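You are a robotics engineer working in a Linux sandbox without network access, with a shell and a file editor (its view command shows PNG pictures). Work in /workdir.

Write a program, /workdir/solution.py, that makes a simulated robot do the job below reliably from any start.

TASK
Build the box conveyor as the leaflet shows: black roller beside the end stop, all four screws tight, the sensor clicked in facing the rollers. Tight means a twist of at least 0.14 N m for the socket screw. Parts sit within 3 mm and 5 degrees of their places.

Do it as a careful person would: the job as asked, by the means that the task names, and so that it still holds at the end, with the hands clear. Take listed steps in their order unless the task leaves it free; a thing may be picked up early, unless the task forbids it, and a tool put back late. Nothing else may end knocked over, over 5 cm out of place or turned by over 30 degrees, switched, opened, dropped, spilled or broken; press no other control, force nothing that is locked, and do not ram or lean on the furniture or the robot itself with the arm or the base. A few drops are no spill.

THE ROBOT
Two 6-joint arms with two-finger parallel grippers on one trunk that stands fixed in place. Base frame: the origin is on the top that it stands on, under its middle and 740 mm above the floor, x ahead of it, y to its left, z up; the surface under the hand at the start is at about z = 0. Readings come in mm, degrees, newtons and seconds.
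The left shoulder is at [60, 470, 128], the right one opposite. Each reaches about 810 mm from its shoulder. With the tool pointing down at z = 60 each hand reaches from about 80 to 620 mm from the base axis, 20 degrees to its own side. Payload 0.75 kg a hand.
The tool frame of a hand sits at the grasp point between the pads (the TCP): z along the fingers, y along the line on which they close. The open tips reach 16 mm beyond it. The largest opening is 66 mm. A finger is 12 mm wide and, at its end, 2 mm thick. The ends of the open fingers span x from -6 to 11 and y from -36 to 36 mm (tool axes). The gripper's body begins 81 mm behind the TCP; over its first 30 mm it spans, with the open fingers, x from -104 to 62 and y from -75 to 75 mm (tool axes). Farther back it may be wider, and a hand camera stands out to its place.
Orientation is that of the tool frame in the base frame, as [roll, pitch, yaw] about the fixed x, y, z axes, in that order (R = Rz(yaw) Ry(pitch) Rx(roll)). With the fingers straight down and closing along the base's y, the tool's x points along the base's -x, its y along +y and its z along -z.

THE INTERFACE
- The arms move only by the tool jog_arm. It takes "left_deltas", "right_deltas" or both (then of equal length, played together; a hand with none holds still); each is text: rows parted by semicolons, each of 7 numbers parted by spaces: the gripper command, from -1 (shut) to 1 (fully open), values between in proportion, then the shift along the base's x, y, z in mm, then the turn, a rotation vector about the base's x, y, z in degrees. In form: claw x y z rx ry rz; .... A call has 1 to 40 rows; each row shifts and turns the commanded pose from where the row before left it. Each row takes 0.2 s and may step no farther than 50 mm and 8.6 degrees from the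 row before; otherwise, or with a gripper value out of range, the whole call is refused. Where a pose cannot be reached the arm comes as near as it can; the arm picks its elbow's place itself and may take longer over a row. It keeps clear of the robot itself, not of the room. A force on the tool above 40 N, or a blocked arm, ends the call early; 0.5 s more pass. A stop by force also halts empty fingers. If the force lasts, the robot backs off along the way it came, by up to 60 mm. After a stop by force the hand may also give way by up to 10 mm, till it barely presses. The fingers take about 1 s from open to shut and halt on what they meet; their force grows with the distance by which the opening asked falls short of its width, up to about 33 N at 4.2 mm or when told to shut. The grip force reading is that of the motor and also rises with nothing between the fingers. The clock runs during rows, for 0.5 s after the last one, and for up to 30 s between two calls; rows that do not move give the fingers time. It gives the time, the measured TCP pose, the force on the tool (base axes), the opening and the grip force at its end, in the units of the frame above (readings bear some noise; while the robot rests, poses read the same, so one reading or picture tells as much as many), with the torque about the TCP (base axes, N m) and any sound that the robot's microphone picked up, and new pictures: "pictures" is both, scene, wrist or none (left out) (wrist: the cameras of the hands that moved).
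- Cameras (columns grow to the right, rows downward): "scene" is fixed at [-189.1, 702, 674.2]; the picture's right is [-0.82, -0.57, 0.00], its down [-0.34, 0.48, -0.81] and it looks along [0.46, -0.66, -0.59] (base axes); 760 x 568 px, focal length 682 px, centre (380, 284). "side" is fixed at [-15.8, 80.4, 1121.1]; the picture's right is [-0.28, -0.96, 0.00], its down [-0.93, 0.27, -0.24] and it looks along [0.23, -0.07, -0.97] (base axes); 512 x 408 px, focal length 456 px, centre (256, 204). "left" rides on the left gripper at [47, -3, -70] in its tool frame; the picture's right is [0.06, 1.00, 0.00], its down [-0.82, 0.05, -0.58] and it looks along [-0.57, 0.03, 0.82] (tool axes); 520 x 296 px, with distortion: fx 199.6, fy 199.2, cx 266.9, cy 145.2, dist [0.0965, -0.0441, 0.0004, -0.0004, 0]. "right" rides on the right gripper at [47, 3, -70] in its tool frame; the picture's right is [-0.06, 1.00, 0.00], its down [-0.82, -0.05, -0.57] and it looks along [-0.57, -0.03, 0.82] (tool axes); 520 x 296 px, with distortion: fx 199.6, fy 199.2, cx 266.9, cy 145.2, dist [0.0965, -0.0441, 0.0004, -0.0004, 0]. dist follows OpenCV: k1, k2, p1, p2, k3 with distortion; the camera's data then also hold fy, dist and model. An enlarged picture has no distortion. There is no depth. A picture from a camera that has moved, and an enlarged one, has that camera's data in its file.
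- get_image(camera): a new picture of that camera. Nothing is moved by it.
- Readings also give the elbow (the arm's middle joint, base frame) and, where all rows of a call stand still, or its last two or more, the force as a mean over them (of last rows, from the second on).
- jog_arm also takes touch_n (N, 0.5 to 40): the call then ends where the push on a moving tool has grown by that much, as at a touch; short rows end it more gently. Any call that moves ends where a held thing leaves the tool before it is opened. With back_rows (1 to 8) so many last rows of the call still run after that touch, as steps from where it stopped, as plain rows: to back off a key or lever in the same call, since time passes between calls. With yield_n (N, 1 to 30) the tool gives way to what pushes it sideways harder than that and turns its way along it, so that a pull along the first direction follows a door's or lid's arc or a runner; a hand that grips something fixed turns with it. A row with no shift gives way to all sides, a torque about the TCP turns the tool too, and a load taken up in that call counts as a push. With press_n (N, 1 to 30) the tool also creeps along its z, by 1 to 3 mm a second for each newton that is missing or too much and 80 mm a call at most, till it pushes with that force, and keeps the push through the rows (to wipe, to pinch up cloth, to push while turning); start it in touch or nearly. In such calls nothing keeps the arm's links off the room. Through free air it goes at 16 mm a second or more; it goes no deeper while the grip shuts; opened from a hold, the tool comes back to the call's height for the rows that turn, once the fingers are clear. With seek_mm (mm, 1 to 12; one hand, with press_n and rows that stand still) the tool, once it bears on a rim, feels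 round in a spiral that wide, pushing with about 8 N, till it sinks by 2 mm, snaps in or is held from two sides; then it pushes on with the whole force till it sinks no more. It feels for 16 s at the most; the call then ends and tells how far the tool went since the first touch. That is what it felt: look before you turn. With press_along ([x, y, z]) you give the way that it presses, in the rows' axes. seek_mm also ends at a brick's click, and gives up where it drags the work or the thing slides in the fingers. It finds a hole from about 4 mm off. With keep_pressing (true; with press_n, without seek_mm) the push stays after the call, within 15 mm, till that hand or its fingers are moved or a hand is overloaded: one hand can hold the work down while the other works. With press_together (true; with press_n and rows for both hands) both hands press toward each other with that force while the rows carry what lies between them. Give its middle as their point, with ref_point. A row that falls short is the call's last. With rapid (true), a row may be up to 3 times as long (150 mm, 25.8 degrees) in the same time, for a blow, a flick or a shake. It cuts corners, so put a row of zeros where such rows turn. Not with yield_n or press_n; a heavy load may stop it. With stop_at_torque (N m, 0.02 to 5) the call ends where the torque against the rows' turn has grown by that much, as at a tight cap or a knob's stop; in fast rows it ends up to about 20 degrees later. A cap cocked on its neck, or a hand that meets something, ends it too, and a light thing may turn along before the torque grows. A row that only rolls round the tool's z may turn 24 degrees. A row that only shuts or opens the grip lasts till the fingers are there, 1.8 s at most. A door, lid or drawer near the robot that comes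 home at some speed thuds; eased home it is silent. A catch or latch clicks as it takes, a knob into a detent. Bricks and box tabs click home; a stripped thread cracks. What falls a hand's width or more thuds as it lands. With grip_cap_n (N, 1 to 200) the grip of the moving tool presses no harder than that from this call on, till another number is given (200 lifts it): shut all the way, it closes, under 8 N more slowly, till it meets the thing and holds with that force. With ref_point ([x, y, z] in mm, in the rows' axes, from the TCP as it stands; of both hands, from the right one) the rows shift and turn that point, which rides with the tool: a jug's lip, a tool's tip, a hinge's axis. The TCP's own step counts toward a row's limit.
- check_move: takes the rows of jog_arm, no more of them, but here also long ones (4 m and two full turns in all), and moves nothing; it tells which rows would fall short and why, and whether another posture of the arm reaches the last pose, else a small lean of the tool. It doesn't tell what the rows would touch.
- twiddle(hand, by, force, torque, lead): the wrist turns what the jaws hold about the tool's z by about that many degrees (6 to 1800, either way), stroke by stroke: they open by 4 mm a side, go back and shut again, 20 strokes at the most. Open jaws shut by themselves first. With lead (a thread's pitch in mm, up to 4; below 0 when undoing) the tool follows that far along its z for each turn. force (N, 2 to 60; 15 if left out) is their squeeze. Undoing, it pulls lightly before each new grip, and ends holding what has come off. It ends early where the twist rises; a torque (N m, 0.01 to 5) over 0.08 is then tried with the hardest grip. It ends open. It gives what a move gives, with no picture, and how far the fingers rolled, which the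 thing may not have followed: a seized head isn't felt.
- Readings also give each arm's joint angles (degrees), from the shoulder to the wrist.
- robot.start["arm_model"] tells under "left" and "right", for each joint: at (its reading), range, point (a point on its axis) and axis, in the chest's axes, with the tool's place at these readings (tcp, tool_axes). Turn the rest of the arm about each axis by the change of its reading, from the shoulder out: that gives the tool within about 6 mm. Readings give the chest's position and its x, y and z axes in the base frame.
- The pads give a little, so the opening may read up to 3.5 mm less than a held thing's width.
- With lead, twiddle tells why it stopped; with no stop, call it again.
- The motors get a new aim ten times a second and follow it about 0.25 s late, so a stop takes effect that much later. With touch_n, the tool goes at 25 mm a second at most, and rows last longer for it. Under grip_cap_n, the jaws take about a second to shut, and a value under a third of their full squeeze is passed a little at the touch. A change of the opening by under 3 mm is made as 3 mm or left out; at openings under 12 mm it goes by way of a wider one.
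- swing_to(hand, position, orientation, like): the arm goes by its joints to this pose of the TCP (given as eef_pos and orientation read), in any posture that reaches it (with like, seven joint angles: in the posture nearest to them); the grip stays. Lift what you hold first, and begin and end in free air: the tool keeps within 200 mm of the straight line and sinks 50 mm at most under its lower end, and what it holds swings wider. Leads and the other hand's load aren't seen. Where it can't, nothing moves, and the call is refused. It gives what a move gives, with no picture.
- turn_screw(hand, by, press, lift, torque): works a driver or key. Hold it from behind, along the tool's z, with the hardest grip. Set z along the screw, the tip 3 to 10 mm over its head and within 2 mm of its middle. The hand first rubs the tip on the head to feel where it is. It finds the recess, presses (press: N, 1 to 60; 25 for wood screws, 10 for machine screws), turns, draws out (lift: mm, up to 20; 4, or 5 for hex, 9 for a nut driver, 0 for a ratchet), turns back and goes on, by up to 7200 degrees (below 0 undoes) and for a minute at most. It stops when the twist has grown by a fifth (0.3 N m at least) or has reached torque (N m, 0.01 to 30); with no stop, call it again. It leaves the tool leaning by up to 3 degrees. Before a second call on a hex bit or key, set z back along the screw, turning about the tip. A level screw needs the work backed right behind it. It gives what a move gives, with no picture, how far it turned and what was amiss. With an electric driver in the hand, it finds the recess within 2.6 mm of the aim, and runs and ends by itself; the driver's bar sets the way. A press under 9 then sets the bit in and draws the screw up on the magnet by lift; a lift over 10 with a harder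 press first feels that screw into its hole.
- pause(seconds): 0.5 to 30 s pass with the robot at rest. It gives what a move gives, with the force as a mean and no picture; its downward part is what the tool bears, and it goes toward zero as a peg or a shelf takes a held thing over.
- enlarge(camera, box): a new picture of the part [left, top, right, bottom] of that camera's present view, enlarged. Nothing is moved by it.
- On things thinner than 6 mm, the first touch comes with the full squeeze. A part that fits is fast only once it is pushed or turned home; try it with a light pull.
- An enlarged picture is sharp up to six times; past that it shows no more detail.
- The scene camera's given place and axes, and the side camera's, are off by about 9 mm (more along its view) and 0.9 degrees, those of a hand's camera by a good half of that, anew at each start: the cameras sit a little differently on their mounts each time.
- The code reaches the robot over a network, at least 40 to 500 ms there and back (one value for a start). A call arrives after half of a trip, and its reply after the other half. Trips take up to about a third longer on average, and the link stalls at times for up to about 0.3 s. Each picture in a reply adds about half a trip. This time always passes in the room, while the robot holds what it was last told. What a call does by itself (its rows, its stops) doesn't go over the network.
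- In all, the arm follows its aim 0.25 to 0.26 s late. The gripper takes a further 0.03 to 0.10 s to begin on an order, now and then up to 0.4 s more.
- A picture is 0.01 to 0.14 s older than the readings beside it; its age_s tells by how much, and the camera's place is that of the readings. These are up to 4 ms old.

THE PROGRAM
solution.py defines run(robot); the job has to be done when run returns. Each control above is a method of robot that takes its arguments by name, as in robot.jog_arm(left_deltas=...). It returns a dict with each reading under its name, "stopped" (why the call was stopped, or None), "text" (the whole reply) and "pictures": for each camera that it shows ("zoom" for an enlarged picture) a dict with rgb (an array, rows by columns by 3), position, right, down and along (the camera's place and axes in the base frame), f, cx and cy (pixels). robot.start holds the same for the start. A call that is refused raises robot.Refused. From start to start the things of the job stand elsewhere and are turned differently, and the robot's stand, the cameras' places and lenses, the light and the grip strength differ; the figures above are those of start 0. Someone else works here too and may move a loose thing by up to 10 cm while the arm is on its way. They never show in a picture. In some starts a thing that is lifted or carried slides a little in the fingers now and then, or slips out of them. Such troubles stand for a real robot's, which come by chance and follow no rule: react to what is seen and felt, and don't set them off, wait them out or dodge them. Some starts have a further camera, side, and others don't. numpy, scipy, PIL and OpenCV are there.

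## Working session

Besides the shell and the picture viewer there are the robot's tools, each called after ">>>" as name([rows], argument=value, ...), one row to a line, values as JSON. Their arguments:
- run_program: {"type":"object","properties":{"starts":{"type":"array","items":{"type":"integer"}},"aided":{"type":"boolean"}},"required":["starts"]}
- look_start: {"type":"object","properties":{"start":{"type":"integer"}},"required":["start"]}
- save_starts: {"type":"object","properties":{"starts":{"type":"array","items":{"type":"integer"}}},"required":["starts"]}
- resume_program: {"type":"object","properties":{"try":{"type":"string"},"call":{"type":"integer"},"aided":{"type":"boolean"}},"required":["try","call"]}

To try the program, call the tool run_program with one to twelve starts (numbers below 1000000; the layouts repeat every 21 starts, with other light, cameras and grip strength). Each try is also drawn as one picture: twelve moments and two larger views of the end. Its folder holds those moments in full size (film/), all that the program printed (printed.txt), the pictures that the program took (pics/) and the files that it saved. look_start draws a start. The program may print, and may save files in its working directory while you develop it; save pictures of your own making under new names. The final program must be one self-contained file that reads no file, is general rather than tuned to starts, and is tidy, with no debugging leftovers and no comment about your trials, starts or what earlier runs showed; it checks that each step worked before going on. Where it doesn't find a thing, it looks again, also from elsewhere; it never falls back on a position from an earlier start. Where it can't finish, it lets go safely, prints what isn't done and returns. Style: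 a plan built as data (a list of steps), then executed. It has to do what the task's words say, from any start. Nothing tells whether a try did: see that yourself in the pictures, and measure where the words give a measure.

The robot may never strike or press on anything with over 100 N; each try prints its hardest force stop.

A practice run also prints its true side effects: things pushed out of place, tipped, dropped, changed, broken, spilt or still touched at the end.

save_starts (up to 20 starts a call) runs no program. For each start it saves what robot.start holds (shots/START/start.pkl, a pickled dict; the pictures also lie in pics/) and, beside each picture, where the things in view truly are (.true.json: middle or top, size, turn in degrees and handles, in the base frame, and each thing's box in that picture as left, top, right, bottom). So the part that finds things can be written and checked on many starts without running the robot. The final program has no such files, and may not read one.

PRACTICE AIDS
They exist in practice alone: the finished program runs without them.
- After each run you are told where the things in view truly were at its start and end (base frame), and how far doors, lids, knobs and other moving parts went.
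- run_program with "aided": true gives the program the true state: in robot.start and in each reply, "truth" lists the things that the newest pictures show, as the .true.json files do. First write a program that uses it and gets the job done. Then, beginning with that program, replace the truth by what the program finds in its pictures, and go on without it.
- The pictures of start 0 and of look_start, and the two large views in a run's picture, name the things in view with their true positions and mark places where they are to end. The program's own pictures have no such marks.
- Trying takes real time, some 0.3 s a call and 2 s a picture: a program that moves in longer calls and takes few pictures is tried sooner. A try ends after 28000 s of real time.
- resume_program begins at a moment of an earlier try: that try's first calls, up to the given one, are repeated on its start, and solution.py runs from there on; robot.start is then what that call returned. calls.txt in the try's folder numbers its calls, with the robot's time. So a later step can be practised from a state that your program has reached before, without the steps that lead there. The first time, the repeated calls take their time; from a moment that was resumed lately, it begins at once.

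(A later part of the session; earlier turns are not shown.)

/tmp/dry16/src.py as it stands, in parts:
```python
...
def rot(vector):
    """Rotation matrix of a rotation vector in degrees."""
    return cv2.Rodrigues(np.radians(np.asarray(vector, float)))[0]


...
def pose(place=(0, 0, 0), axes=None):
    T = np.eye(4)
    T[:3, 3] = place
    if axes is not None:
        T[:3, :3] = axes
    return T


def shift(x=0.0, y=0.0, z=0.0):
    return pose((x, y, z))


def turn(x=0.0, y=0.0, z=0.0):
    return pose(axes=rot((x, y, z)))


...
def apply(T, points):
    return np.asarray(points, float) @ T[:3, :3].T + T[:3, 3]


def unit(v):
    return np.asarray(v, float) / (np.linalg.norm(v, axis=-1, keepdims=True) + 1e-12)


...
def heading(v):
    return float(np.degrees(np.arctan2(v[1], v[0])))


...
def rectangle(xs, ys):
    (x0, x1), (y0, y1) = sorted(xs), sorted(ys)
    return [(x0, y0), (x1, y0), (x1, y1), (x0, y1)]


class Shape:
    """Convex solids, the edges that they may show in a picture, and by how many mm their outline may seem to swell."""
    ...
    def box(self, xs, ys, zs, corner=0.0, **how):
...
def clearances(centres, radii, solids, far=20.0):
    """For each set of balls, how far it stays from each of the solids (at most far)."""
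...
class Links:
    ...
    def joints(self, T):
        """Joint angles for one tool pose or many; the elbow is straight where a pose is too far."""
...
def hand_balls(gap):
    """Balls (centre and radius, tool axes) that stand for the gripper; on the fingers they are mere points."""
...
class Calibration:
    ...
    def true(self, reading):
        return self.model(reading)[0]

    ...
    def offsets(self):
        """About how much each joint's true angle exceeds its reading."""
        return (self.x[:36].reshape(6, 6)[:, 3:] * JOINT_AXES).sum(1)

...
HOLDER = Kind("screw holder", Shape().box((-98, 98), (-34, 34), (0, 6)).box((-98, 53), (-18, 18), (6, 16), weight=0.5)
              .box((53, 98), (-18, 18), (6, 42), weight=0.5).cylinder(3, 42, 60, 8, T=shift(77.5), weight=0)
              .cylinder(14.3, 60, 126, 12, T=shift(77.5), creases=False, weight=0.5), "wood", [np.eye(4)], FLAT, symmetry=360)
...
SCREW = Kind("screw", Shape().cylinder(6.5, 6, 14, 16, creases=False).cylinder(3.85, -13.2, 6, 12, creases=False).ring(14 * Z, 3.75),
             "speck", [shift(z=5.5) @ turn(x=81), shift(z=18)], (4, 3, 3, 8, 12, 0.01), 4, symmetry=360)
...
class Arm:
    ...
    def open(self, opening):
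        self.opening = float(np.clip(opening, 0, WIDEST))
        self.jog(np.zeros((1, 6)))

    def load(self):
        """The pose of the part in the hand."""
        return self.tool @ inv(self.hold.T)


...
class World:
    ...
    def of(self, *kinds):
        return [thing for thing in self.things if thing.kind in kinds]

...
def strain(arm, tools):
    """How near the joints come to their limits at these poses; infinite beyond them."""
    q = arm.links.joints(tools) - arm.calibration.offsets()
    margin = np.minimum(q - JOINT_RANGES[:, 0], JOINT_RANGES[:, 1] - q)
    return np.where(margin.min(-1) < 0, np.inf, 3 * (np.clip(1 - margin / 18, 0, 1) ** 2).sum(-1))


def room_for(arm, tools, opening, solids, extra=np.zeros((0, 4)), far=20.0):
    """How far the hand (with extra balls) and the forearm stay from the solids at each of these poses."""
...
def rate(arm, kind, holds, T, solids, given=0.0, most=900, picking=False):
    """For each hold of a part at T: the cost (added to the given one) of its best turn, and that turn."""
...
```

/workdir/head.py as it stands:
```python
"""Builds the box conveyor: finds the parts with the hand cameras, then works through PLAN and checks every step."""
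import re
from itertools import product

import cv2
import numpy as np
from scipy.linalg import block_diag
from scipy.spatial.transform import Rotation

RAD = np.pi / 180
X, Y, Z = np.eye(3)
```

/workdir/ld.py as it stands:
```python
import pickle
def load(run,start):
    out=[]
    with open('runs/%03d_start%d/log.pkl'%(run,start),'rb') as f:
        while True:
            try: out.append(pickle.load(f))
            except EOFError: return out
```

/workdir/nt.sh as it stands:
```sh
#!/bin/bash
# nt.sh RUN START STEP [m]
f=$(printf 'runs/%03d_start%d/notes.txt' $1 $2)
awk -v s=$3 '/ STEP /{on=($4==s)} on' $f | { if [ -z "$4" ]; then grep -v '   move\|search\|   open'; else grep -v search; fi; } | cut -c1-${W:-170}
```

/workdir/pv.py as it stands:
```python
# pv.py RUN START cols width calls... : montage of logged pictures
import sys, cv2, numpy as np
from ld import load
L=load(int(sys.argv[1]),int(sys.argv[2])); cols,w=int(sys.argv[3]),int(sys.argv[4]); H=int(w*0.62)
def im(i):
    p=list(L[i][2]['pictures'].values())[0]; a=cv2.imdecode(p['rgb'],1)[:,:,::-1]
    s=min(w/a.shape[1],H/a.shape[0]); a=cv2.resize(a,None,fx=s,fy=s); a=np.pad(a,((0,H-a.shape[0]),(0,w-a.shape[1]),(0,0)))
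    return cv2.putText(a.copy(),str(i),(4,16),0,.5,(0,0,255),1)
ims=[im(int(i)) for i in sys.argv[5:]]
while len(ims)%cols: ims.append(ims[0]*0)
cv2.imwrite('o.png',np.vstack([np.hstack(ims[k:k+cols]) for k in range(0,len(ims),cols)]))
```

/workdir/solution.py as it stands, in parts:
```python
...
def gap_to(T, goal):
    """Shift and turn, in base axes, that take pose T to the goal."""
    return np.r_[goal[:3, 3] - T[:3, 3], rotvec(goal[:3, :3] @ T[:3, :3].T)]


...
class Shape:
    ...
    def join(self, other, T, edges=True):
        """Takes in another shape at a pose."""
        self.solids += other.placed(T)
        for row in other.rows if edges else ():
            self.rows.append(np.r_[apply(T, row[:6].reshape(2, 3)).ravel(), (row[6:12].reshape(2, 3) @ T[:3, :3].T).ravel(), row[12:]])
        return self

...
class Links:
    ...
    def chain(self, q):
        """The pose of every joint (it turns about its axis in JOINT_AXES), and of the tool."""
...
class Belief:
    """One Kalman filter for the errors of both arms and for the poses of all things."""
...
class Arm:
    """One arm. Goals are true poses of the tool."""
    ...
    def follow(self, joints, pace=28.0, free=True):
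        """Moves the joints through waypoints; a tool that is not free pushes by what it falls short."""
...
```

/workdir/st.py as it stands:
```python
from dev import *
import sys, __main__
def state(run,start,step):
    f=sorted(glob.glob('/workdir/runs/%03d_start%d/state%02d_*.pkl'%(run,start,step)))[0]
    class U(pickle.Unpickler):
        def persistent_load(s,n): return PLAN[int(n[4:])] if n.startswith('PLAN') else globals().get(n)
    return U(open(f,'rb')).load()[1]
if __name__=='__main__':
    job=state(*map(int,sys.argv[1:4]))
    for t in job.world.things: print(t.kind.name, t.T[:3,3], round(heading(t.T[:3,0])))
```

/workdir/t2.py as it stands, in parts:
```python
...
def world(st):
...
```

View /workdir/o.png

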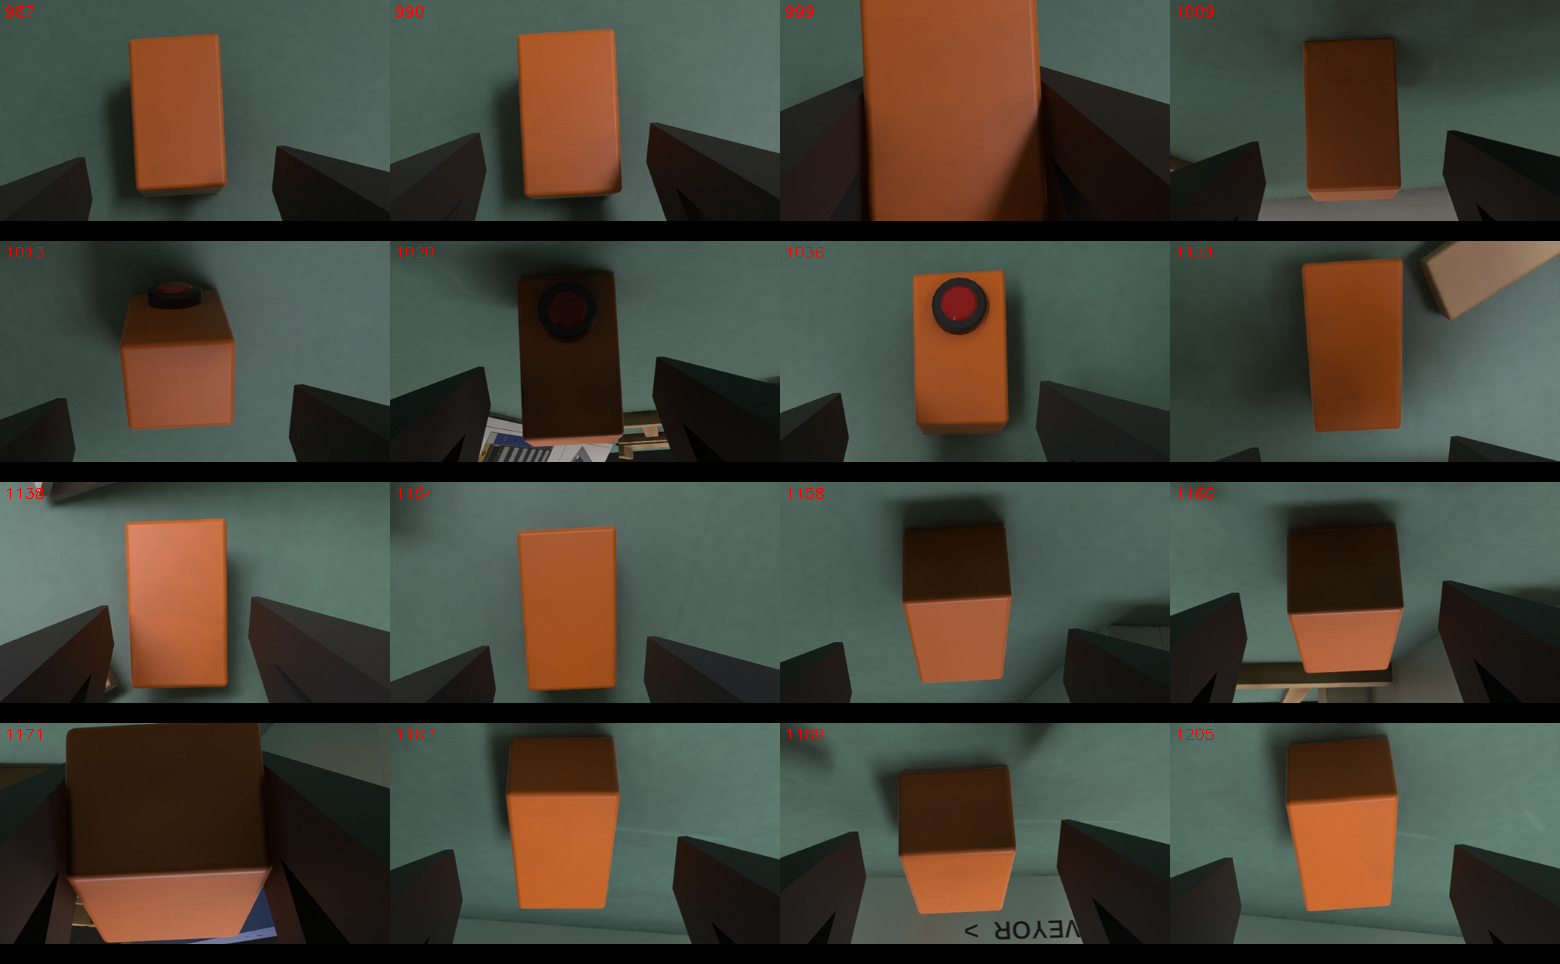

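```bash
cd /workdir && ls shots; cat > q14.py <<'E'
import json,glob,numpy as np
for s in sorted(int(d.split('/')[1]) for d in glob.glob('shots/*')):
    T={}
    for f in glob.glob('shots/%d/**/*.true.json'%s,recursive=True):
        d=json.load(open(f)); d=d if isinstance(d,list) else d.get('things',d)
        for t in d:
            c=t.get('centre') or t.get('top')
            if c: T[(t['name'],tuple(c))]=t
    sc=[(k[1],t.get('tilt'),t.get('yaw')) for k,t in T.items() if 'socket screw' in k[0]]
    h=[(k[1],t.get('yaw')) for k,t in T.items() if 'holder' in k[0] or 'block' in k[0]]
    fr=[(k[1][:2],t.get('yaw')) for k,t in T.items() if 'frame' in k[0]]
    print(s,'fr',fr,'hold',h,'scr',[(tuple(map(int,c)),t,y) for c,t,y in sc if t and t>10], len(sc))
print({k[0] for k in T})
E
python3 q14.py; cat t8.py
```

```text
0
1
10
11
12
13
14
15
16
17
18
19
2
3
4
5
6
7
8
9
0 fr [] hold [] scr [((107, -245, 5), 81, -143.0), ((242, -274, 5), 81, -145.0)] 4
1 fr [] hold [] scr [((258, -409, 5), 81, -92.0)] 4
2 fr [] hold [] scr [((199, -409, 5), 81, 126.0), ((213, -556, 5), 80, 161.0)] 4
3 fr [] hold [] scr [((425, -259, 5), 81, 20.0), ((368, -248, 5), 81, 12.0)] 4
4 fr [] hold [] scr [((303, -247, 5), 80, 133.0), ((365, -303, 10), 108, -52.0)] 4
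5 fr [] hold [] scr [((282, -408, 5), 81, 151.0), ((276, -505, 5), 80, 2.0)] 4
6 fr [] hold [] scr [((244, -301, 5), 81, -121.0), ((235, -338, 10), 107, 76.0)] 4
7 fr [] hold [] scr [((323, -483, 5), 81, 60.0)] 4
8 fr [] hold [] scr [((258, -458, 5), 81, 140.0)] 4
9 fr [] hold [] scr [((151, -152, 5), 81, -94.0), ((214, -376, 5), 80, 52.0)] 4
10 fr [] hold [] scr [((284, -177, 5), 81, -141.0)] 4
11 fr [] hold [] scr [((89, -318, 5), 81, 150.0), ((197, -560, 5), 81, -88.0)] 3
12 fr [] hold [] scr [((346, -348, 5), 81, -102.0)] 4
13 fr [] hold [] scr [((304, -136, 11), 81, 34.0), ((186, -126, 5), 81, 119.0)] 4
14 fr [] hold [] scr [((330, -265, 11), 112, -31.0), ((177, -399, 5), 81, -170.0), ((215, -505, 5), 81, -175.0)] 4
15 fr [] hold [] scr [] 3
16 fr [] hold [] scr [((276, -249, 5), 81, -171.0)] 4
17 fr [] hold [] scr [((197, -510, 5), 81, 103.0)] 4
18 fr [] hold [] scr [((211, -313, 5), 81, -40.0), ((212, -531, 5), 80, 61.0)] 4
19 fr [] hold [] scr [((264, -181, 5), 81, -172.0)] 4
{'socket screw', 'rail rest', 'end stop', 'steel roller', 'brake roller', 'box sensor', 'guide rail'}
from st import *
job=state(27,11,17); w=job.world; s=w.of(SCREW)[0]; arm=job.arms[1]
print(s.T, [c.max(0) for _,c in w.room[-2:]], arm.links.upper, arm.links.fore, arm.links.hand, arm.links.shoulder, arm.calibration.offsets())
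print(job.robot)
```

```bash
cd /workdir && python3 st.py 27 11 17; python3 st.py 27 13 1; python3 t8.py; W=150 ./nt.sh 27 11 17 | head -12; W=150 ./nt.sh 27 13 1 | head -12
```

```text
frame [247.39 -66.14   0.  ] -91
end stop [ 419.41 -321.39   16.  ] 157
sensor [ 333.25 -313.66   12.76] 82
screw holder [ 245.68 -469.34   -0.34] -102
rail rest [444.34 -80.09   0.45] 86
roller rest [238.83 280.26   0.25] 91
roller rest [441.22 226.95   0.85] 92
screw [ 187.19 -560.6     5.93] -116
frame [297.75  40.45   0.05] -89
rail [429.7   48.29  17.68] 90
rail [491.99  48.77  17.07] 90
steel roller [457.6  384.89  22.  ] 170
steel roller [274.22 285.47  22.  ] -1
steel roller [271.73 383.2   22.  ] 2
steel roller [458.78 518.18  13.96] 1
steel roller [273.01 333.07  22.  ] 0
steel roller [449.36 336.59  22.  ] 169
black roller [441.66 291.45  22.  ] 169
end stop [ 366.39 -194.13   16.  ] 20
sensor [ 509.45 -274.45   12.69] 168
screw holder [ 205.27 -316.46   -0.04] -94
rail rest [458.39  48.43   0.63] 90
roller rest [272.34 359.    -0.11] 91
roller rest [449.47 337.25  -1.39] 80
screw [ 205.58 -313.5    15.19] 0
screw [ 202.82 -351.79   15.38] 0
screw [ 302.02 -130.58   12.62] -114
screw [ 183.24 -121.93    5.93] -29
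[[  -0.44    0.14   -0.89  187.19]
 [  -0.9    -0.07    0.43 -560.6 ]
 [  -0.      0.99    0.16    5.93]
 [   0.      0.      0.      1.  ]] [array([ 900., -680., 1000.]), array([682.16, 125.38, 277.68])] 305.91773403972513 299.93355930939106 199.71492182608694 [  60.  -469.8  127.8] [-1.19 -0.52  0.32  1.89  2.36 -2.7 ]
None
1109 1832s STEP 17 set screw 4
1113 1843s   confirm True screw 186.6 -559.7 6.0 err -10.4 0.3 1.0 fits scr:0.81/186/1.0
1113 1843s !! set screw 4: no hand can get hold of the screw
1118 1850s   confirm True screw 186.5 -559.7 6.0 err -10.5 0.3 1.0 fits scr:0.81/186/1.0
1118 1850s !! set screw 4: no hand can get hold of the screw
1123 1857s   confirm True screw 186.3 -559.5 6.0 err -10.7 0.5 1.0 fits scr:0.80/182/1.0
1123 1857s !! set screw 4: no hand can get hold of the screw
1128 1864s   confirm True screw 186.5 -560.0 6.1 err -10.5 0.0 1.1 fits scr:0.79/184/1.0
1128 1864s !! set screw 4: no hand can get hold of the screw
1133 1872s   confirm True screw 186.3 -559.8 6.1 err -10.7 0.2 1.1 fits scr:0.81/182/1.0
1133 1872s !! set screw 4: no hand can get hold of the screw
1138 1879s   confirm True screw 186.4 -559.8 6.0 err -10.6 0.2 1.0 fits scr:0.80/185/1.0
46 96s STEP 1 clear the frame
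50 134s   confirm True screw 301.3 -131.1 13.4 err -2.7 4.9 2.4 fits scr:0.68/187/1.0
50 134s !! clear the frame: no hand can get hold of the screw
51 137s  plan right screw 301.3 -131.1 13.4 cost 26 tilt 32 hold 9 0 20 -0 -132 -0 open 21 spot 119 -136 6
55 144s   confirm True screw 301.6 -131.0 11.4 err -2.4 5.0 0.4 fits scr:0.82/191/1.0
58 147s   confirm True screw 301.9 -131.2 10.9 err -2.1 4.8 -0.1 fits scr:0.82/200/0.9
64 155s !! clear the frame: the fingers missed the screw
69 164s   confirm True screw 301.8 -130.4 12.3 err -2.2 5.6 1.3 fits scr:0.72/183/1.0
69 164s !! clear the frame: no hand can get hold of the screw
74 177s   confirm True screw 302.2 -130.6 12.6 err -1.8 5.4 1.6 fits scr:0.73/169/0.9
74 177s !! clear the frame: no hand can get hold of the screw
79 184s   confirm True screw 302.0 -130.7 12.5 err -2.0 5.3 1.5 fits scr:0.80/186/1.0
```

```bash
cd /workdir && python3 pv.py 27 11 3 520 1112 1113 1117 && mv o.png o1.png && python3 pv.py 27 13 3 520 49 50 54 55 57 58 && python3 -c "
import cv2,numpy as np
cv2.imwrite('o.png',np.vstack([cv2.imread('o1.png'),cv2.imread('o.png')]))"; W=200 ./nt.sh 27 13 1 m | sed -n 3,28p
```

```text
48 134s    move r tool 271.8 -137.1 73.7 miss -0.6 1.2 -1.0 F 2 3 6 
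50 134s   confirm True screw 301.3 -131.1 13.4 err -2.7 4.9 2.4 fits scr:0.68/187/1.0
50 134s !! clear the frame: no hand can get hold of the screw
51 137s    move r tool 271.0 -137.5 117.8 miss -0.5 -0.3 -0.2 F 1 -1 -10 
51 137s  plan right screw 301.3 -131.1 13.4 cost 26 tilt 32 hold 9 0 20 -0 -132 -0 open 21 spot 119 -136 6
52 141s    open r 21 gap 21.4
53 144s    move r tool 266.1 -103.6 61.0 miss -1.0 0.4 -1.4 F 2 4 6 
55 144s   confirm True screw 301.6 -131.0 11.4 err -2.4 5.0 0.4 fits scr:0.82/191/1.0
56 147s    move r tool 277.5 -110.7 40.6 miss 0.5 -0.1 -0.4 F 0 4 6 
58 147s   confirm True screw 301.9 -131.2 10.9 err -2.1 4.8 -0.1 fits scr:0.82/200/0.9
59 149s    move r tool 285.8 -114.1 31.9 miss 2.2 1.4 3.7 F 2 9 12 
60 150s    move r tool 286.3 -114.4 31.5 miss 2.7 1.1 3.3 F 6 12 14 
61 151s    move r tool 286.2 -114.3 31.4 miss 2.6 1.2 3.2 F 5 7 14 
62 152s    move r tool 286.4 -113.9 31.0 miss 2.8 1.5 2.8 F 7 12 18 
63 153s    open r 21 gap 20.8
64 155s    move r tool 261.9 -101.9 61.6 miss -3.7 -2.0 -6.8 F 0 -4 -10 
64 155s !! clear the frame: the fingers missed the screw
65 156s    move r tool 259.4 -101.9 104.1 miss -2.5 0.1 -2.5 F -0 -3 -9 
66 160s    open r 66.00 gap 65.7
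67 164s    move r tool 293.6 -102.2 73.9 miss -0.5 -0.2 -1.9 F 2 5 6 
69 164s   confirm True screw 301.8 -130.4 12.3 err -2.2 5.6 1.3 fits scr:0.72/183/1.0
69 164s !! clear the frame: no hand can get hold of the screw
70 167s    move r tool 294.6 -102.4 118.6 miss 0.8 -0.6 -0.8 F -2 -3 -10 
71 169s    open r 66.00 gap 65.7
72 177s    move r tool 301.4 -129.1 84.7 miss -0.4 1.2 0.8 F 9 14 -2 
74 177s   confirm True screw 302.2 -130.6 12.6 err -1.8 5.4 1.6 fits scr:0.73/169/0.9
```

View /workdir/o.png

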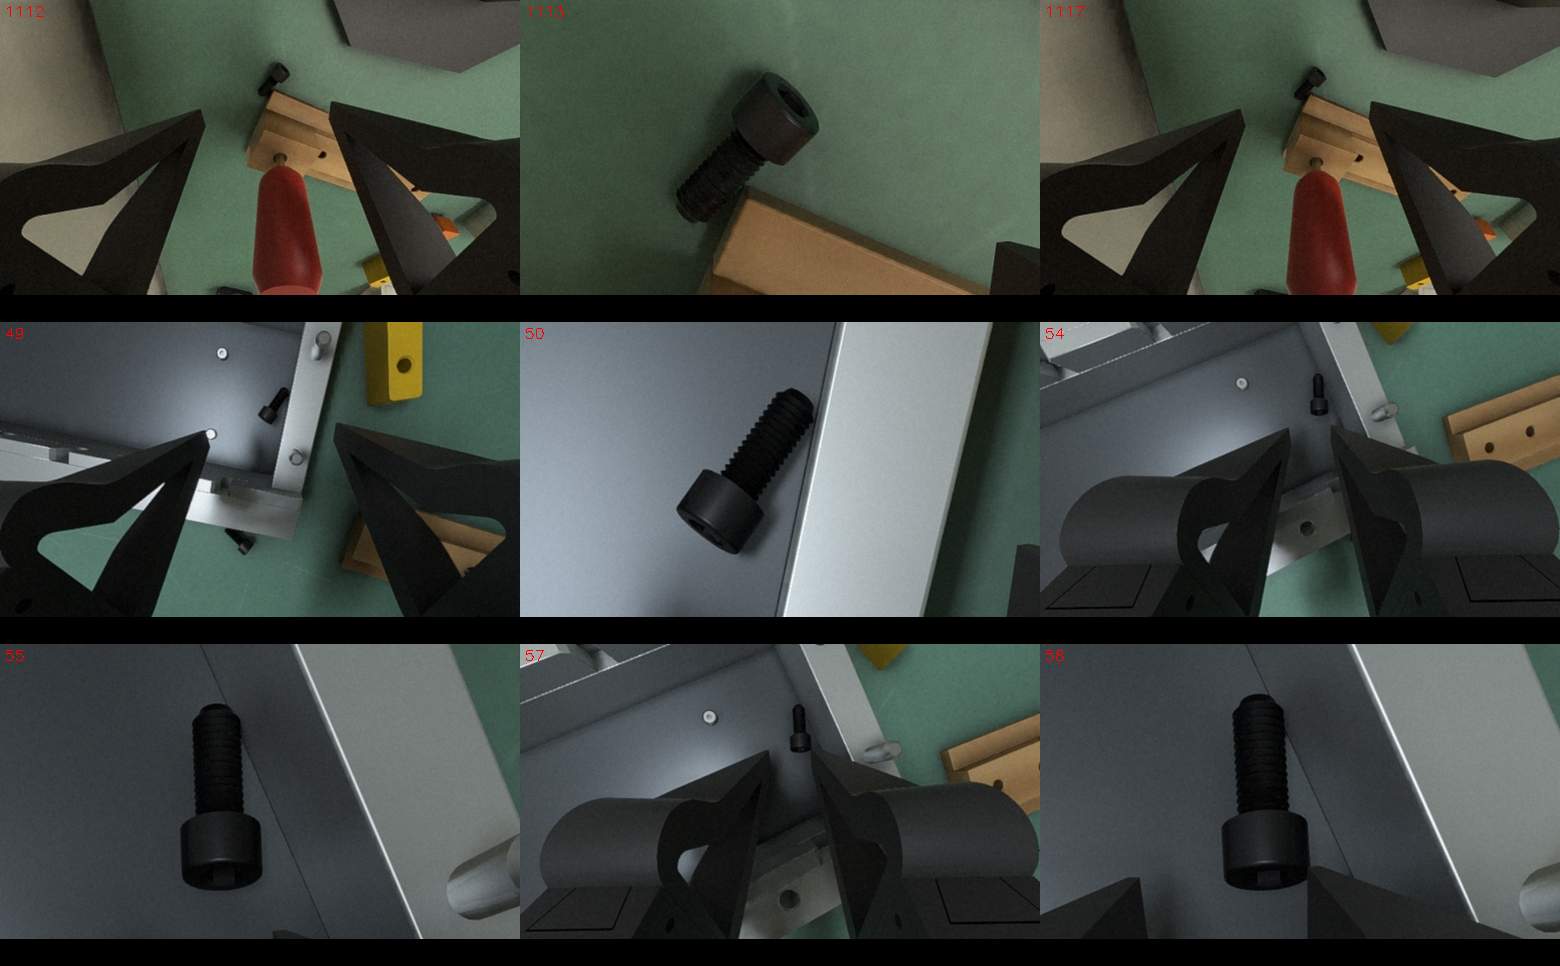

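```bash
cd /workdir && cat > t8.py <<'E'
from st import *
def brute(run,st,step,k,T=None,N=60000):
    job=state(run,st,step); w=job.world; s=w.of(SCREW)[k]; arm=job.arms[1]; rng=np.random.default_rng(0)
    if T is not None: s.T=T(s.T)
    solids=w.solids([s]); floor=s.T[2,3]-5.5
    ax=s.T[:3,2]*(1,1,0); B=pose(apply(s.T,10*Z),np.c_[unit(ax),np.cross(Z,unit(ax)),Z])
    print('screw',s.T[:3,3],B[:3,3])
    for name,opening,centre,base,skew in (('side',19,0,0,35),('side',21,0,0,35),('ends',34,-9.5,90,15),('closed',0,0,0,90)):
        P=rng.uniform(-1,1,(N,6))*(skew,50,35,3,2,1); P[:,0]+=base+180*rng.integers(0,2,N)
        R=Rotation.from_euler('ZXY',np.c_[P[:,0],P[:,2],180+P[:,1]],degrees=True).as_matrix()
        Ts=np.tile(np.eye(4),(N,1,1)); Ts[:,:3,:3]=R; Ts[:,0,3]=centre; Ts[:,2,3]=7*(opening==0)
        off=np.tile(np.eye(4),(N,1,1)); off[:,0,3]=-2+P[:,3]; off[:,1,3]=P[:,4]; off[:,2,3]=(3 if opening else 0)-16
        Ts=B@Ts@off
        ok=np.isfinite(strain(arm,Ts))&np.isfinite(strain(arm,Ts@shift(z=-30)))
        Ts,P=Ts[ok],P[ok]
        if not len(Ts): print(name,'no reach'); continue
        Ts,P=Ts[:6000],P[:6000]
        up=[(pl,c) for pl,c in solids if c[:,2].max()>floor+2]
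        room=room_for(arm,Ts,opening,up,far=10.0); low=room_for(arm,Ts,opening,Shape().box((-500,1000),(-1000,1000),(-50,floor-1.5)).solids)
        room[low<0]=-99
        print(name,opening,'reach %.2f'%ok.mean(),'n>1',(room>1).sum(),'n>3',(room>3).sum())
        for i in np.argsort(-room)[:4]: print('   %.1f low %.1f'%(room[i],low[i]),P[i].round(0),arm.links.joints(Ts[i]).round(0))
brute(27,11,17,0); brute(27,13,1,2,lambda T:shift(0,0,11.2-T[2,3])@T); brute(27,13,1,3)
E
python3 t8.py
```

```text
screw [ 187.19 -560.6     5.93] [ 178.32 -556.26    7.5 ]
side 19 reach 0.35 n>1 6 n>3 2
   3.8 low 2.2 [ 23.  -3. -18.   1.  -1.   1.] [-51.  -0. 139.  12.  58. 123.]
   3.2 low 1.2 [ 32.  -5. -18.  -0.   2.   1.] [-47.   1. 137.   8.  59. 121.]
   1.7 low 1.7 [ 32.  -5. -19.   0.  -1.   1.] [-47.   2. 137.   8.  60. 121.]
   1.6 low 1.5 [ 15.  -5. -17.   1.   1.  -0.] [-51.  -1. 139.  11.  57. 132.]
side 21 reach 0.35 n>1 5 n>3 4
   4.4 low 1.2 [ 28.  -3. -18.  -1.   1.   0.] [-49.   0. 138.  10.  58. 122.]
   4.2 low 1.6 [ 30.  -4. -19.  -1.  -1.  -0.] [-48.   1. 138.   9.  59. 121.]
   4.2 low 1.0 [ 31.  -5. -18.  -1.   1.  -0.] [-48.   1. 137.   8.  59. 121.]
   3.5 low 1.9 [ 31.  -3. -17.   3.  -1.  -1.] [-48.  -0. 138.  10.  58. 120.]
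ends 34 reach 0.43 n>1 0 n>3 0
   -8.0 low 3.3 [283. -20.   3.  -2.  -1.   1.] [ -53.    1.  138.   16.   58. -140.]
   -8.6 low 2.6 [282. -20.   2.   2.   1.  -1.] [ -55.    0.  139.   16.   57. -141.]
   -9.0 low 2.8 [275. -20.   4.  -1.  -0.   1.] [ -54.    0.  139.   17.   57. -134.]
   -9.6 low 0.9 [262. -20.   7.   1.   0.   1.] [ -57.    0.  139.   19.   57. -124.]
closed 0 reach 0.39 n>1 8 n>3 4
   5.6 low 15.2 [ 32.   1. -17.  -1.  -1.   1.] [-52.  -4. 139.  11.  60. 116.]
   4.8 low 14.7 [ 21.  -4. -15.   0.  -0.  -1.] [-49.  -4. 139.  10.  59. 130.]
   3.5 low 14.6 [ 21.  -6. -15.  -1.  -0.  -0.] [-47.  -3. 138.   8.  60. 131.]
   3.2 low 14.4 [ 29.  -0. -18.  -3.   2.  -0.] [-52.  -3. 139.  11.  60. 118.]
screw [ 302.02 -130.58   11.2 ] [ 292.96 -126.67   12.82]
side 19 reach 0.93 n>1 55 n>3 1
   3.8 low 1.2 [146. -26.  -7.   1.   2.   0.] [ 65.  45.  74. -19.  82. 126.]
   2.5 low 0.6 [28. -8. 22. -3. -2. -1.] [  59.   47.   68.   -5.   87. -122.]
   2.5 low 0.0 [24. 11. 25.  3. -2. -0.] [  66.   44.   75.  -20.   80. -110.]
   2.2 low 0.8 [-35.  10.  18.  -2.  -1.  -1.] [ 57.  46.  69.  -2.  85. -66.]
side 21 reach 0.94 n>1 7 n>3 0
   2.8 low 0.9 [-34.  20.  11.  -3.   0.  -0.] [ 62.  45.  73. -12.  82. -58.]
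   2.2 low 0.2 [148. -17. -18.   2.  -2.   0.] [ 60.  47.  68.  -8.  88. 115.]
   1.7 low 0.1 [-29.  14.  20.  -2.   0.  -1.] [ 59.  48.  67.  -5.  89. -69.]
   1.5 low 0.3 [-34.  16.  19.  -1.   1.   1.] [ 59.  49.  66.  -6.  90. -65.]
ends 34 reach 0.70 n>1 5 n>3 0
   2.3 low 2.2 [104. -24.   1.   2.  -2.   0.] [ 59.  47.  69.  -9.  86. 162.]
   1.8 low 0.8 [105. -18.   8.   2.   2.   0.] [ 61.  41.  78. -14.  76. 166.]
   1.7 low 0.2 [104. -37.   4.   2.  -2.   0.] [ 62.  56.  57. -14. 101. 164.]
   1.4 low 1.0 [283.  18.  -7.  -2.   1.   0.] [ 61.  42.  76. -13.  77. -13.]
closed 0 reach 0.83 n>1 1776 n>3 1335
   10.0 low 13.4 [215.  22. -21.   1.   0.   0.] [55. 52. 59.  1. 99. 48.]
   10.0 low 13.2 [ 24. -22.  21.  -3.  -1.  -1.] [  54.   52.   59.    6.   99. -123.]
   10.0 low 13.7 [201.  -8. -24.   1.   1.  -1.] [ 64.  43.  73. -17.  83.  70.]
   10.0 low 13.6 [218.   9. -17.  -1.   2.   0.] [59. 44. 71. -6. 84. 47.]
screw [ 183.24 -121.93    5.93] [ 178.43 -130.56    7.5 ]
side 19 reach 0.78 n>1 2181 n>3 2007
   10.0 low 4.5 [-8. 37. -2.  3. -1. -0.] [ 79.  13. 132. -91.  14. -67.]
   10.0 low 1.7 [190. -22. -10.  -1.   1.   1.] [ 78.  15. 122. -30.  24.  30.]
   10.0 low 3.6 [-16.  40.   2.   2.   1.   0.] [ 86.  16. 131. -87.  27. -61.]
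   10.0 low 0.0 [163. -35.   7.   2.  -1.  -0.] [ 79.  13. 131. -79.  15. 112.]
side 21 reach 0.78 n>1 1931 n>3 1786
   10.0 low 0.8 [-27.  11.  25.   3.   1.   0.] [  85.   31.   98.  -27.   65. -117.]
   10.0 low 0.6 [171.  -8. -23.  -3.   0.  -1.] [ 84.  28. 102. -27.  58.  47.]
   10.0 low 1.5 [-13.   3.  20.   2.   1.  -0.] [  81.   29.  100.  -21.   61. -135.]
   10.0 low 0.4 [170. -32.  -6.   2.  -1.   1.] [ 83.  15. 127. -62.  25.  85.]
ends 34 reach 0.94 n>1 930 n>3 816
   10.0 low 2.9 [ 82. -17.   1.   3.   0.   1.] [ 79.  30.  98. -18.  60. 127.]
   10.0 low 1.5 [ 96. -41.   6.  -1.   1.   0.] [ 91.  34. 100. -43.  67. 141.]
   10.0 low 2.2 [263.  14.  -8.   2.  -1.   0.] [ 80.  25. 105. -21.  51. -49.]
   10.0 low 1.8 [ 99. -11.   8.   1.   0.   1.] [ 77.  23. 108. -18.  45. 110.]
closed 0 reach 0.85 n>1 3828 n>3 3573
   10.0 low 14.8 [ 20.  -6. -11.   1.  -2.   1.] [ 66.  28.  97.  10.  64. 160.]
   10.0 low 14.2 [31. 14. -9. -0. -2.  1.] [ 62.  19. 112.  22.  44. 136.]
   10.0 low 12.8 [141. -21.  -3.   1.   1.  -0.] [ 83.  20. 113. -30.  44.  81.]
   10.0 low 13.2 [16. 28.  9.  0.  1.  0.] [  75.   11.  128.  -27.   15. -160.]
```

```bash
cd /workdir && cat > x22.py <<'E'
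def run(robot):
    b = Belief(); arm = Arm(robot, 'right', b, [])
    def rows(T0, T1):
        w = gap_to(T0, T1); return ' '.join('%.3f' % v for v in (1, *w))
    q0 = np.array([-20, 5, 120, 0, 55, 0.]); arm.follow([q0])
    for swing in (-45, 0):
      for lean, wrist in ((0, 0), (-10, 0), (-10, 15), (-10, -15), (-20, 0)):
        out = []
        for bend in (139, 143, 147, 151, 155):
            q = np.array([swing, lean, bend, 0, 180 - lean - bend + wrist, 120.]); T = arm.links.chain(q)[1]
            t = robot.check_move(right_deltas=rows(arm.reading, T))['text']
            out.append('%d(%d,%d,%d):%s' % (bend, *T[:3, 3], 'ok' if 'short' not in t else re.sub(r'\s+', ' ', t)[:0] + 'NO'))
            last = t if 'short' in t else locals().get('last', '')
        print(swing, lean, wrist, *out)
    print(last[:600]); print(t[:300])
E
(cat head.py; for f in src/*.py; do cat $f; echo; echo; done; cat x22.py) > solution.py
```

```text
(no output)
```

>>> run_program(starts=[11])

```text
start 11: the program ran to its end; ended at 16 s after 51 calls; force stops 0; side effects: none; picture: runs/028_start11/film.png
truly, at the start (base frame, mm): steel roller middle [284.0, 403.0, 18.0], turned -30.0 degrees; steel roller middle [242.0, 306.0, 22.0], turned -89.0 degrees; steel roller middle [243.0, 258.0, 22.0], turned -89.0 degrees; steel roller middle [248.0, 167.0, 18.0], turned -179.0 degrees; steel roller middle [470.0, 319.0, 18.0], turned 151.0 degrees; steel roller middle [445.0, 231.0, 22.0], turned -88.0 degrees; brake roller middle [447.0, 183.0, 22.0], turned -88.0 degrees; guide rail middle [384.0, -92.0, 14.0], turned 80.0 degrees; guide rail middle [479.0, -78.0, 19.0], turned -93.0 degrees; end stop middle [428.0, -319.0, 16.0], turned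 68.0 degrees; socket screw middle [264.0, -429.0, 18.0], turned -102.0 degrees; socket screw middle [89.0, -318.0, 5.0], turned 150.0 degrees; socket screw middle [197.0, -560.0, 5.0], turned -88.0 degrees; box sensor middle [341.0, -313.0, 11.0], turned -95.0 degrees; roller rest middle [242.0, 282.0, 14.0], turned -89.0 degrees; rail rest middle [449.0, -77.0, 6.0], turned -93.0 degrees
truly, at the end (base frame, mm): steel roller middle [284.0, 403.0, 18.0], turned -30.0 degrees; steel roller middle [242.0, 306.0, 22.0], turned -89.0 degrees; steel roller middle [243.0, 258.0, 22.0], turned -89.0 degrees; steel roller middle [248.0, 167.0, 18.0], turned -179.0 degrees; steel roller middle [470.0, 319.0, 18.0], turned 151.0 degrees; steel roller middle [445.0, 231.0, 22.0], turned -88.0 degrees; brake roller middle [447.0, 183.0, 22.0], turned -88.0 degrees; guide rail middle [384.0, -92.0, 14.0], turned 80.0 degrees; guide rail middle [479.0, -78.0, 19.0], turned -93.0 degrees; end stop middle [428.0, -319.0, 16.0], turned 68.0 degrees; socket screw middle [264.0, -429.0, 18.0], turned -102.0 degrees; socket screw middle [89.0, -318.0, 5.0], turned 150.0 degrees; socket screw middle [197.0, -560.0, 5.0], turned -88.0 degrees; box sensor middle [341.0, -313.0, 11.0], turned -95.0 degrees; hex driver middle [240.0, -544.0, 65.0], turned -102.0 degrees; screw holder middle [256.0, -468.0, 21.0], turned -102.0 degrees
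-45 0 0 139(199,-608,7):ok 143(187,-597,-5):NO 147(175,-585,-17):NO 151(162,-572,-28):NO 155(149,-559,-37):NO
-45 -10 0 139(187,-597,40):ok 143(177,-587,24):NO 147(167,-576,9):NO 151(155,-565,-3):NO 155(144,-553,-16):NO
-45 -10 15 139(150,-560,47):NO 143(140,-550,31):NO 147(130,-540,16):NO 151(119,-529,3):NO 155(107,-517,-9):NO
-45 -10 -15 139(223,-633,47):ok 143(214,-623,31):ok 147(203,-613,16):NO 151(192,-602,3):NO 155(180,-590,-9):NO
-45 -20 0 139(171,-581,70):ok 143(163,-573,52):NO 147(155,-565,35):NO 151(146,-555,18):NO 155(135,-545,3):NO
0 0 0 139(256,-469,7):ok 143(240,-469,-5):NO 147(223,-469,-17):NO 151(205,-469,-28):NO 155(186,-469,-37):NO
0 -10 0 139(239,-469,40):ok 143(226,-469,24):NO 147(211,-469,9):NO 151(195,-469,-3):NO 155(178,-469,-16):NO
0 -10 15 139(188,-469,47):NO 143(174,-469,31):NO 147(159,-469,16):NO 151(143,-469,3):NO 155(127,-469,-9):NO
0 -10 -15 139(291,-469,47):ok 143(277,-469,31):ok 147(263,-469,16):ok 151(247,-469,3):NO 155(230,-469,-9):NO
0 -20 0 139(217,-469,70):ok 143(206,-469,52):NO 147(194,-469,35):NO 151(181,-469,18):NO 155(167,-469,3):NO
right hand would fall short: row 1 (row 1: the arm would meet the robot's body; short by 84.0 mm and 46.0 degrees; no clear posture reaches the last pose from here)
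right hand would fall short: row 1 (row 1: the arm would meet the robot's body; short by 84.0 mm and 46.0 degrees; no clear posture reaches the last pose from here)
```

```bash
cd /workdir && python3 - <<'E'
import cv2,numpy as np,glob,json
ims=[]
for s in (10,19,2,17,18,15):
    fs=sorted(glob.glob('shots/%d/pics/*.png'%s)); 
    f=[x for x in fs if 'side' in x] or [x for x in fs if 'scene' in x]
    for g in (f[0],[x for x in fs if 'right' in x][0]):
        a=cv2.imread(g); d=json.load(open(g.replace('.png','.true.json'))); d=d if isinstance(d,list) else d.get('things',d)
        for t in d:
            if 'socket screw' in t['name'] and 'box' in t:
                l,tp,r,b=map(int,t['box']); cv2.rectangle(a,(l-4,tp-4),(r+4,b+4),(0,0,255),1)
        k=min(400/a.shape[1],300/a.shape[0]); a=cv2.resize(a,None,fx=k,fy=k,interpolation=cv2.INTER_AREA); a=np.pad(a,((0,300-a.shape[0]),(0,400-a.shape[1]),(0,0))).copy()
        cv2.putText(a,str(s),(4,16),0,.6,(0,255,255),2); ims.append(a)
cv2.imwrite('o.png',np.vstack([np.hstack(ims[k:k+4]) for k in range(0,12,4)]))
E
```

```text
(no output)
```

View /workdir/o.png

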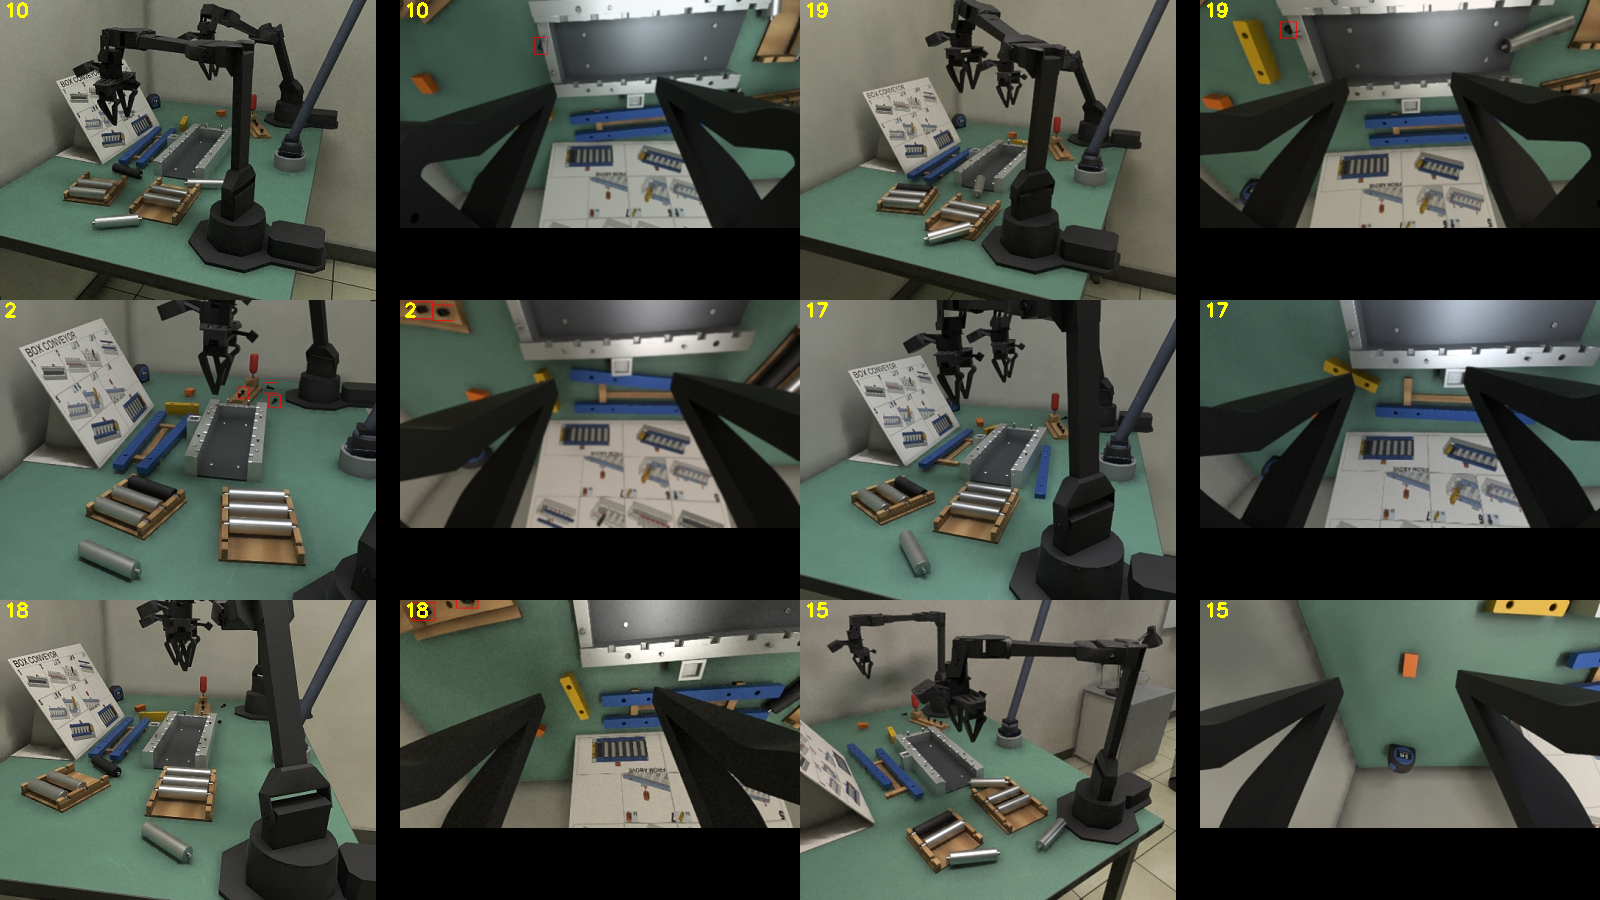

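```bash
cd /workdir && cat > t8.py <<'E'
from st import *
job=state(27,11,17); w=job.world; s=w.of(SCREW)[0]; arm=job.arms[1]; solids=w.solids([s]); T0=s.T
print('holder',w.of(HOLDER)[0].T[:3,3],'driver',apply(w.of(HOLDER)[0].T,(77.5,0,0)))
def show(title):
    print(title); t=time.time()
    for dy in (45,30,15,0,-15,-30):
        row=[]
        for dx in (-30,-15,0,15,30):
            c=[]
            for yaw in (0,40,-40):
                T=shift(dx,dy)@pose(T0[:3,3],rot((0,0,yaw))@T0[:3,:3])
                v=rate(arm,SCREW,SCREW.holds,T,solids,0.0,3000,True)[0].min(); c.append('%2.0f'%v if np.isfinite(v) else ' .')
            row.append(' '.join(c))
        print('%4d'%dy,' | '.join(row))
    print((time.time()-t)/90)
show('now')
E
python3 t8.py
```

```text
holder [ 245.68 -469.34   -0.34] driver [ 229.11 -545.04    0.56]
now
  45  .  .  . |  .  .  . | 22  .  . |  .  .  . |  .  .  .
  30  .  .  . |  .  .  . |  .  .  . |  .  .  . |  .  .  .
  15  .  .  . |  .  .  . |  .  .  . |  .  .  . |  .  .  .
   0  .  .  . |  .  .  . |  .  .  . |  .  .  . |  .  .  .
 -15  . 12  . |  .  .  . |  . 12  . |  . 13  . |  .  .  .
 -30 13  5  . |  . 11  . |  .  .  9 |  .  .  . |  .  .  .
0.18243028057946098
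```

```bash
cd /workdir && cat >> t8.py <<'E'
rng=np.random.default_rng(0)
SCREW.skews=[turn(z=roll)@shift(0,y,10)@turn(x=yaw)@turn(y=p)@shift(z=-10) for roll,y,yaw,p in rng.uniform(-1,1,(500,4))*(180,2,32,7)]
show('dense')
print('edges',[state(27,k,1).world.room[-2][1][:,1].max() for k in (0,3,4,9,11,13,14,16)])
E
sed -i "s/^show('now')//" t8.py; python3 t8.py
```

```text
holder [ 245.68 -469.34   -0.34] driver [ 229.11 -545.04    0.56]
dense
  45  .  .  . |  .  .  . |  .  .  . |  .  .  . |  .  .  .
  30  .  .  . |  .  .  . |  .  .  . |  .  .  . |  .  .  .
  15  .  .  . |  .  .  . |  .  .  . |  .  .  . |  .  .  .
   0  .  .  . | 25 25  . |  .  .  . |  .  .  . |  .  .  .
 -15  . 14  . |  . 16  . |  .  .  . |  . 13  . |  .  .  .
 -30 11  5  . | 20 10  . | 12 17  9 | 15 11  . |  . 15  .
0.8954721026950412
edges [np.float64(-676.0), np.float64(-628.0), np.float64(-628.0), np.float64(-628.0), np.float64(-680.0), np.float64(-572.0), np.float64(-624.0), np.float64(-628.0)]
```

```bash
cd /workdir && cat > t9.py <<'E'
from st import *
job=state(27,11,17); w=job.world; s=w.of(SCREW)[0]; arm=job.arms[1]; solids=w.solids([s])
ax=s.T[:3,2]*(1,1,0); B=pose(apply(s.T,10*Z),np.c_[unit(ax),np.cross(Z,unit(ax)),Z])
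print(heading(ax))
for skew,pitch,slant in ((0,-4,-18),(15,-4,-18),(28,-4,-18),(28,-4,-22),(0,-10,-24),(0,10,-24),(180,4,18),(208,4,18),(0,-20,-18)):
    T=B@pose(axes=Rotation.from_euler('ZXY',[skew,slant,180+pitch],degrees=True).as_matrix())@shift(-2,0,-13)
    b=hand_balls(21); c=apply(T,b[:,:3]); r=b[:,3]+3*(b[:,3]>0)
    d=clearances(c[:,None],r[:,None],solids); out=[]
    for k in np.argsort(d.min(0))[:3]:
        i=d[:,k].argmin(); out.append('%.0f ball%s solid%s'%(d[i,k],b[i].round(0).astype(int).tolist(),solids[k][1].mean(0).round(0).astype(int).tolist()))
    print(skew,pitch,slant,(arm.links.joints(T)-arm.calibration.offsets()).round(0),*out)
E
python3 t9.py; python3 pv.py 27 11 2 780 30 33 1112 1132; ls start0/pics; python3 -c "
import cv2
a=cv2.imread('shots/11/pics/'+[f for f in __import__('os').listdir('shots/11/pics') if f.endswith('scene.png')][0]); o=cv2.imread('o.png')
a=cv2.resize(a[60:330,230:665],(1560,968),interpolation=cv2.INTER_CUBIC); cv2.imwrite('o.png',a)"
```

```text
153.94261881126513
0 -4 -18 [-55.  -3. 141.  14.  53. 141.] -6 ball[-100, 0, -114, 30] solid[60, -470, 85] 4 ball[9, -13, 14, 0] solid[246, -469, 3] 5 ball[29, -36, -46, 0] solid[229, -544, 94]
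15 -4 -18 [-51.  -1. 139.  11.  55. 132.] 3 ball[29, -36, -46, 0] solid[229, -544, 94] 3 ball[0, 0, -215, 46] solid[250, -730, 500] 6 ball[9, -11, 11, 0] solid[246, -469, 3]
28 -4 -18 [-47.   1. 138.   8.  56. 125.] 4 ball[29, -36, -78, 0] solid[229, -544, 94] 5 ball[0, 0, -215, 46] solid[250, -730, 500] 9 ball[8, 10, 16, 0] solid[246, -469, 3]
28 -4 -22 [-50.   4. 136.   9.  59. 122.] -10 ball[0, 0, -215, 46] solid[250, -730, 500] 5 ball[29, -36, -62, 0] solid[229, -544, 94] 8 ball[8, 10, 16, 0] solid[246, -469, 3]
0 -10 -24 [-57.   5. 137.  15.  59. 138.] -24 ball[0, 0, -215, 46] solid[250, -730, 500] 5 ball[9, -11, 14, 0] solid[246, -469, 3] 6 ball[17, -27, -23, 0] solid[229, -543, 25]
0 10 -24 [-71.  -6. 147.  28.  51. 117.] -18 ball[-100, 0, -114, 30] solid[60, -470, 85] 4 ball[8, -12, 16, 0] solid[246, -469, 3] 11 ball[-100, 0, -114, 30] solid[60, -470, 31]
180 4 18 [-54.  -2. 141.  15.  53. -39.] -7 ball[-8, 42, -96, 25] solid[229, -544, 94] 4 ball[0, 0, -215, 46] solid[250, -730, 500] 4 ball[-4, 13, 14, 0] solid[246, -469, 3]
208 4 18 [-47.   2. 137.   8.  56. -54.] -9 ball[-8, 42, -96, 25] solid[229, -544, 94] 5 ball[0, 0, -215, 46] solid[250, -730, 500] 9 ball[-5, 11, 8, 0] solid[246, -469, 3]
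0 -20 -18 [-47.   9. 132.   7.  63. 152.] -18 ball[0, 0, -215, 46] solid[250, -730, 500] -13 ball[-8, -42, -96, 25] solid[229, -544, 94] 0 ball[17, -27, -23, 0] solid[229, -543, 25]
000_left.json
000_left.png
000_right.json
000_right.png
000_scene.json
000_scene.png
000_side.json
000_side.pngTraceback (most recent call last):
  File "/workdir/pv.py", line 9, in <module>
    ims=[im(int(i)) for i in sys.argv[5:]]
         ~~^^^^^^^^
  File "/workdir/pv.py", line 6, in im
    p=list(L[i][2]['pictures'].values())[0]; a=cv2.imdecode(p['rgb'],1)[:,:,::-1]
      ~~~~~~~~~~~~~~~~~~~~~~~~~~~~~~~~~~^^^
IndexError: list index out of range
```

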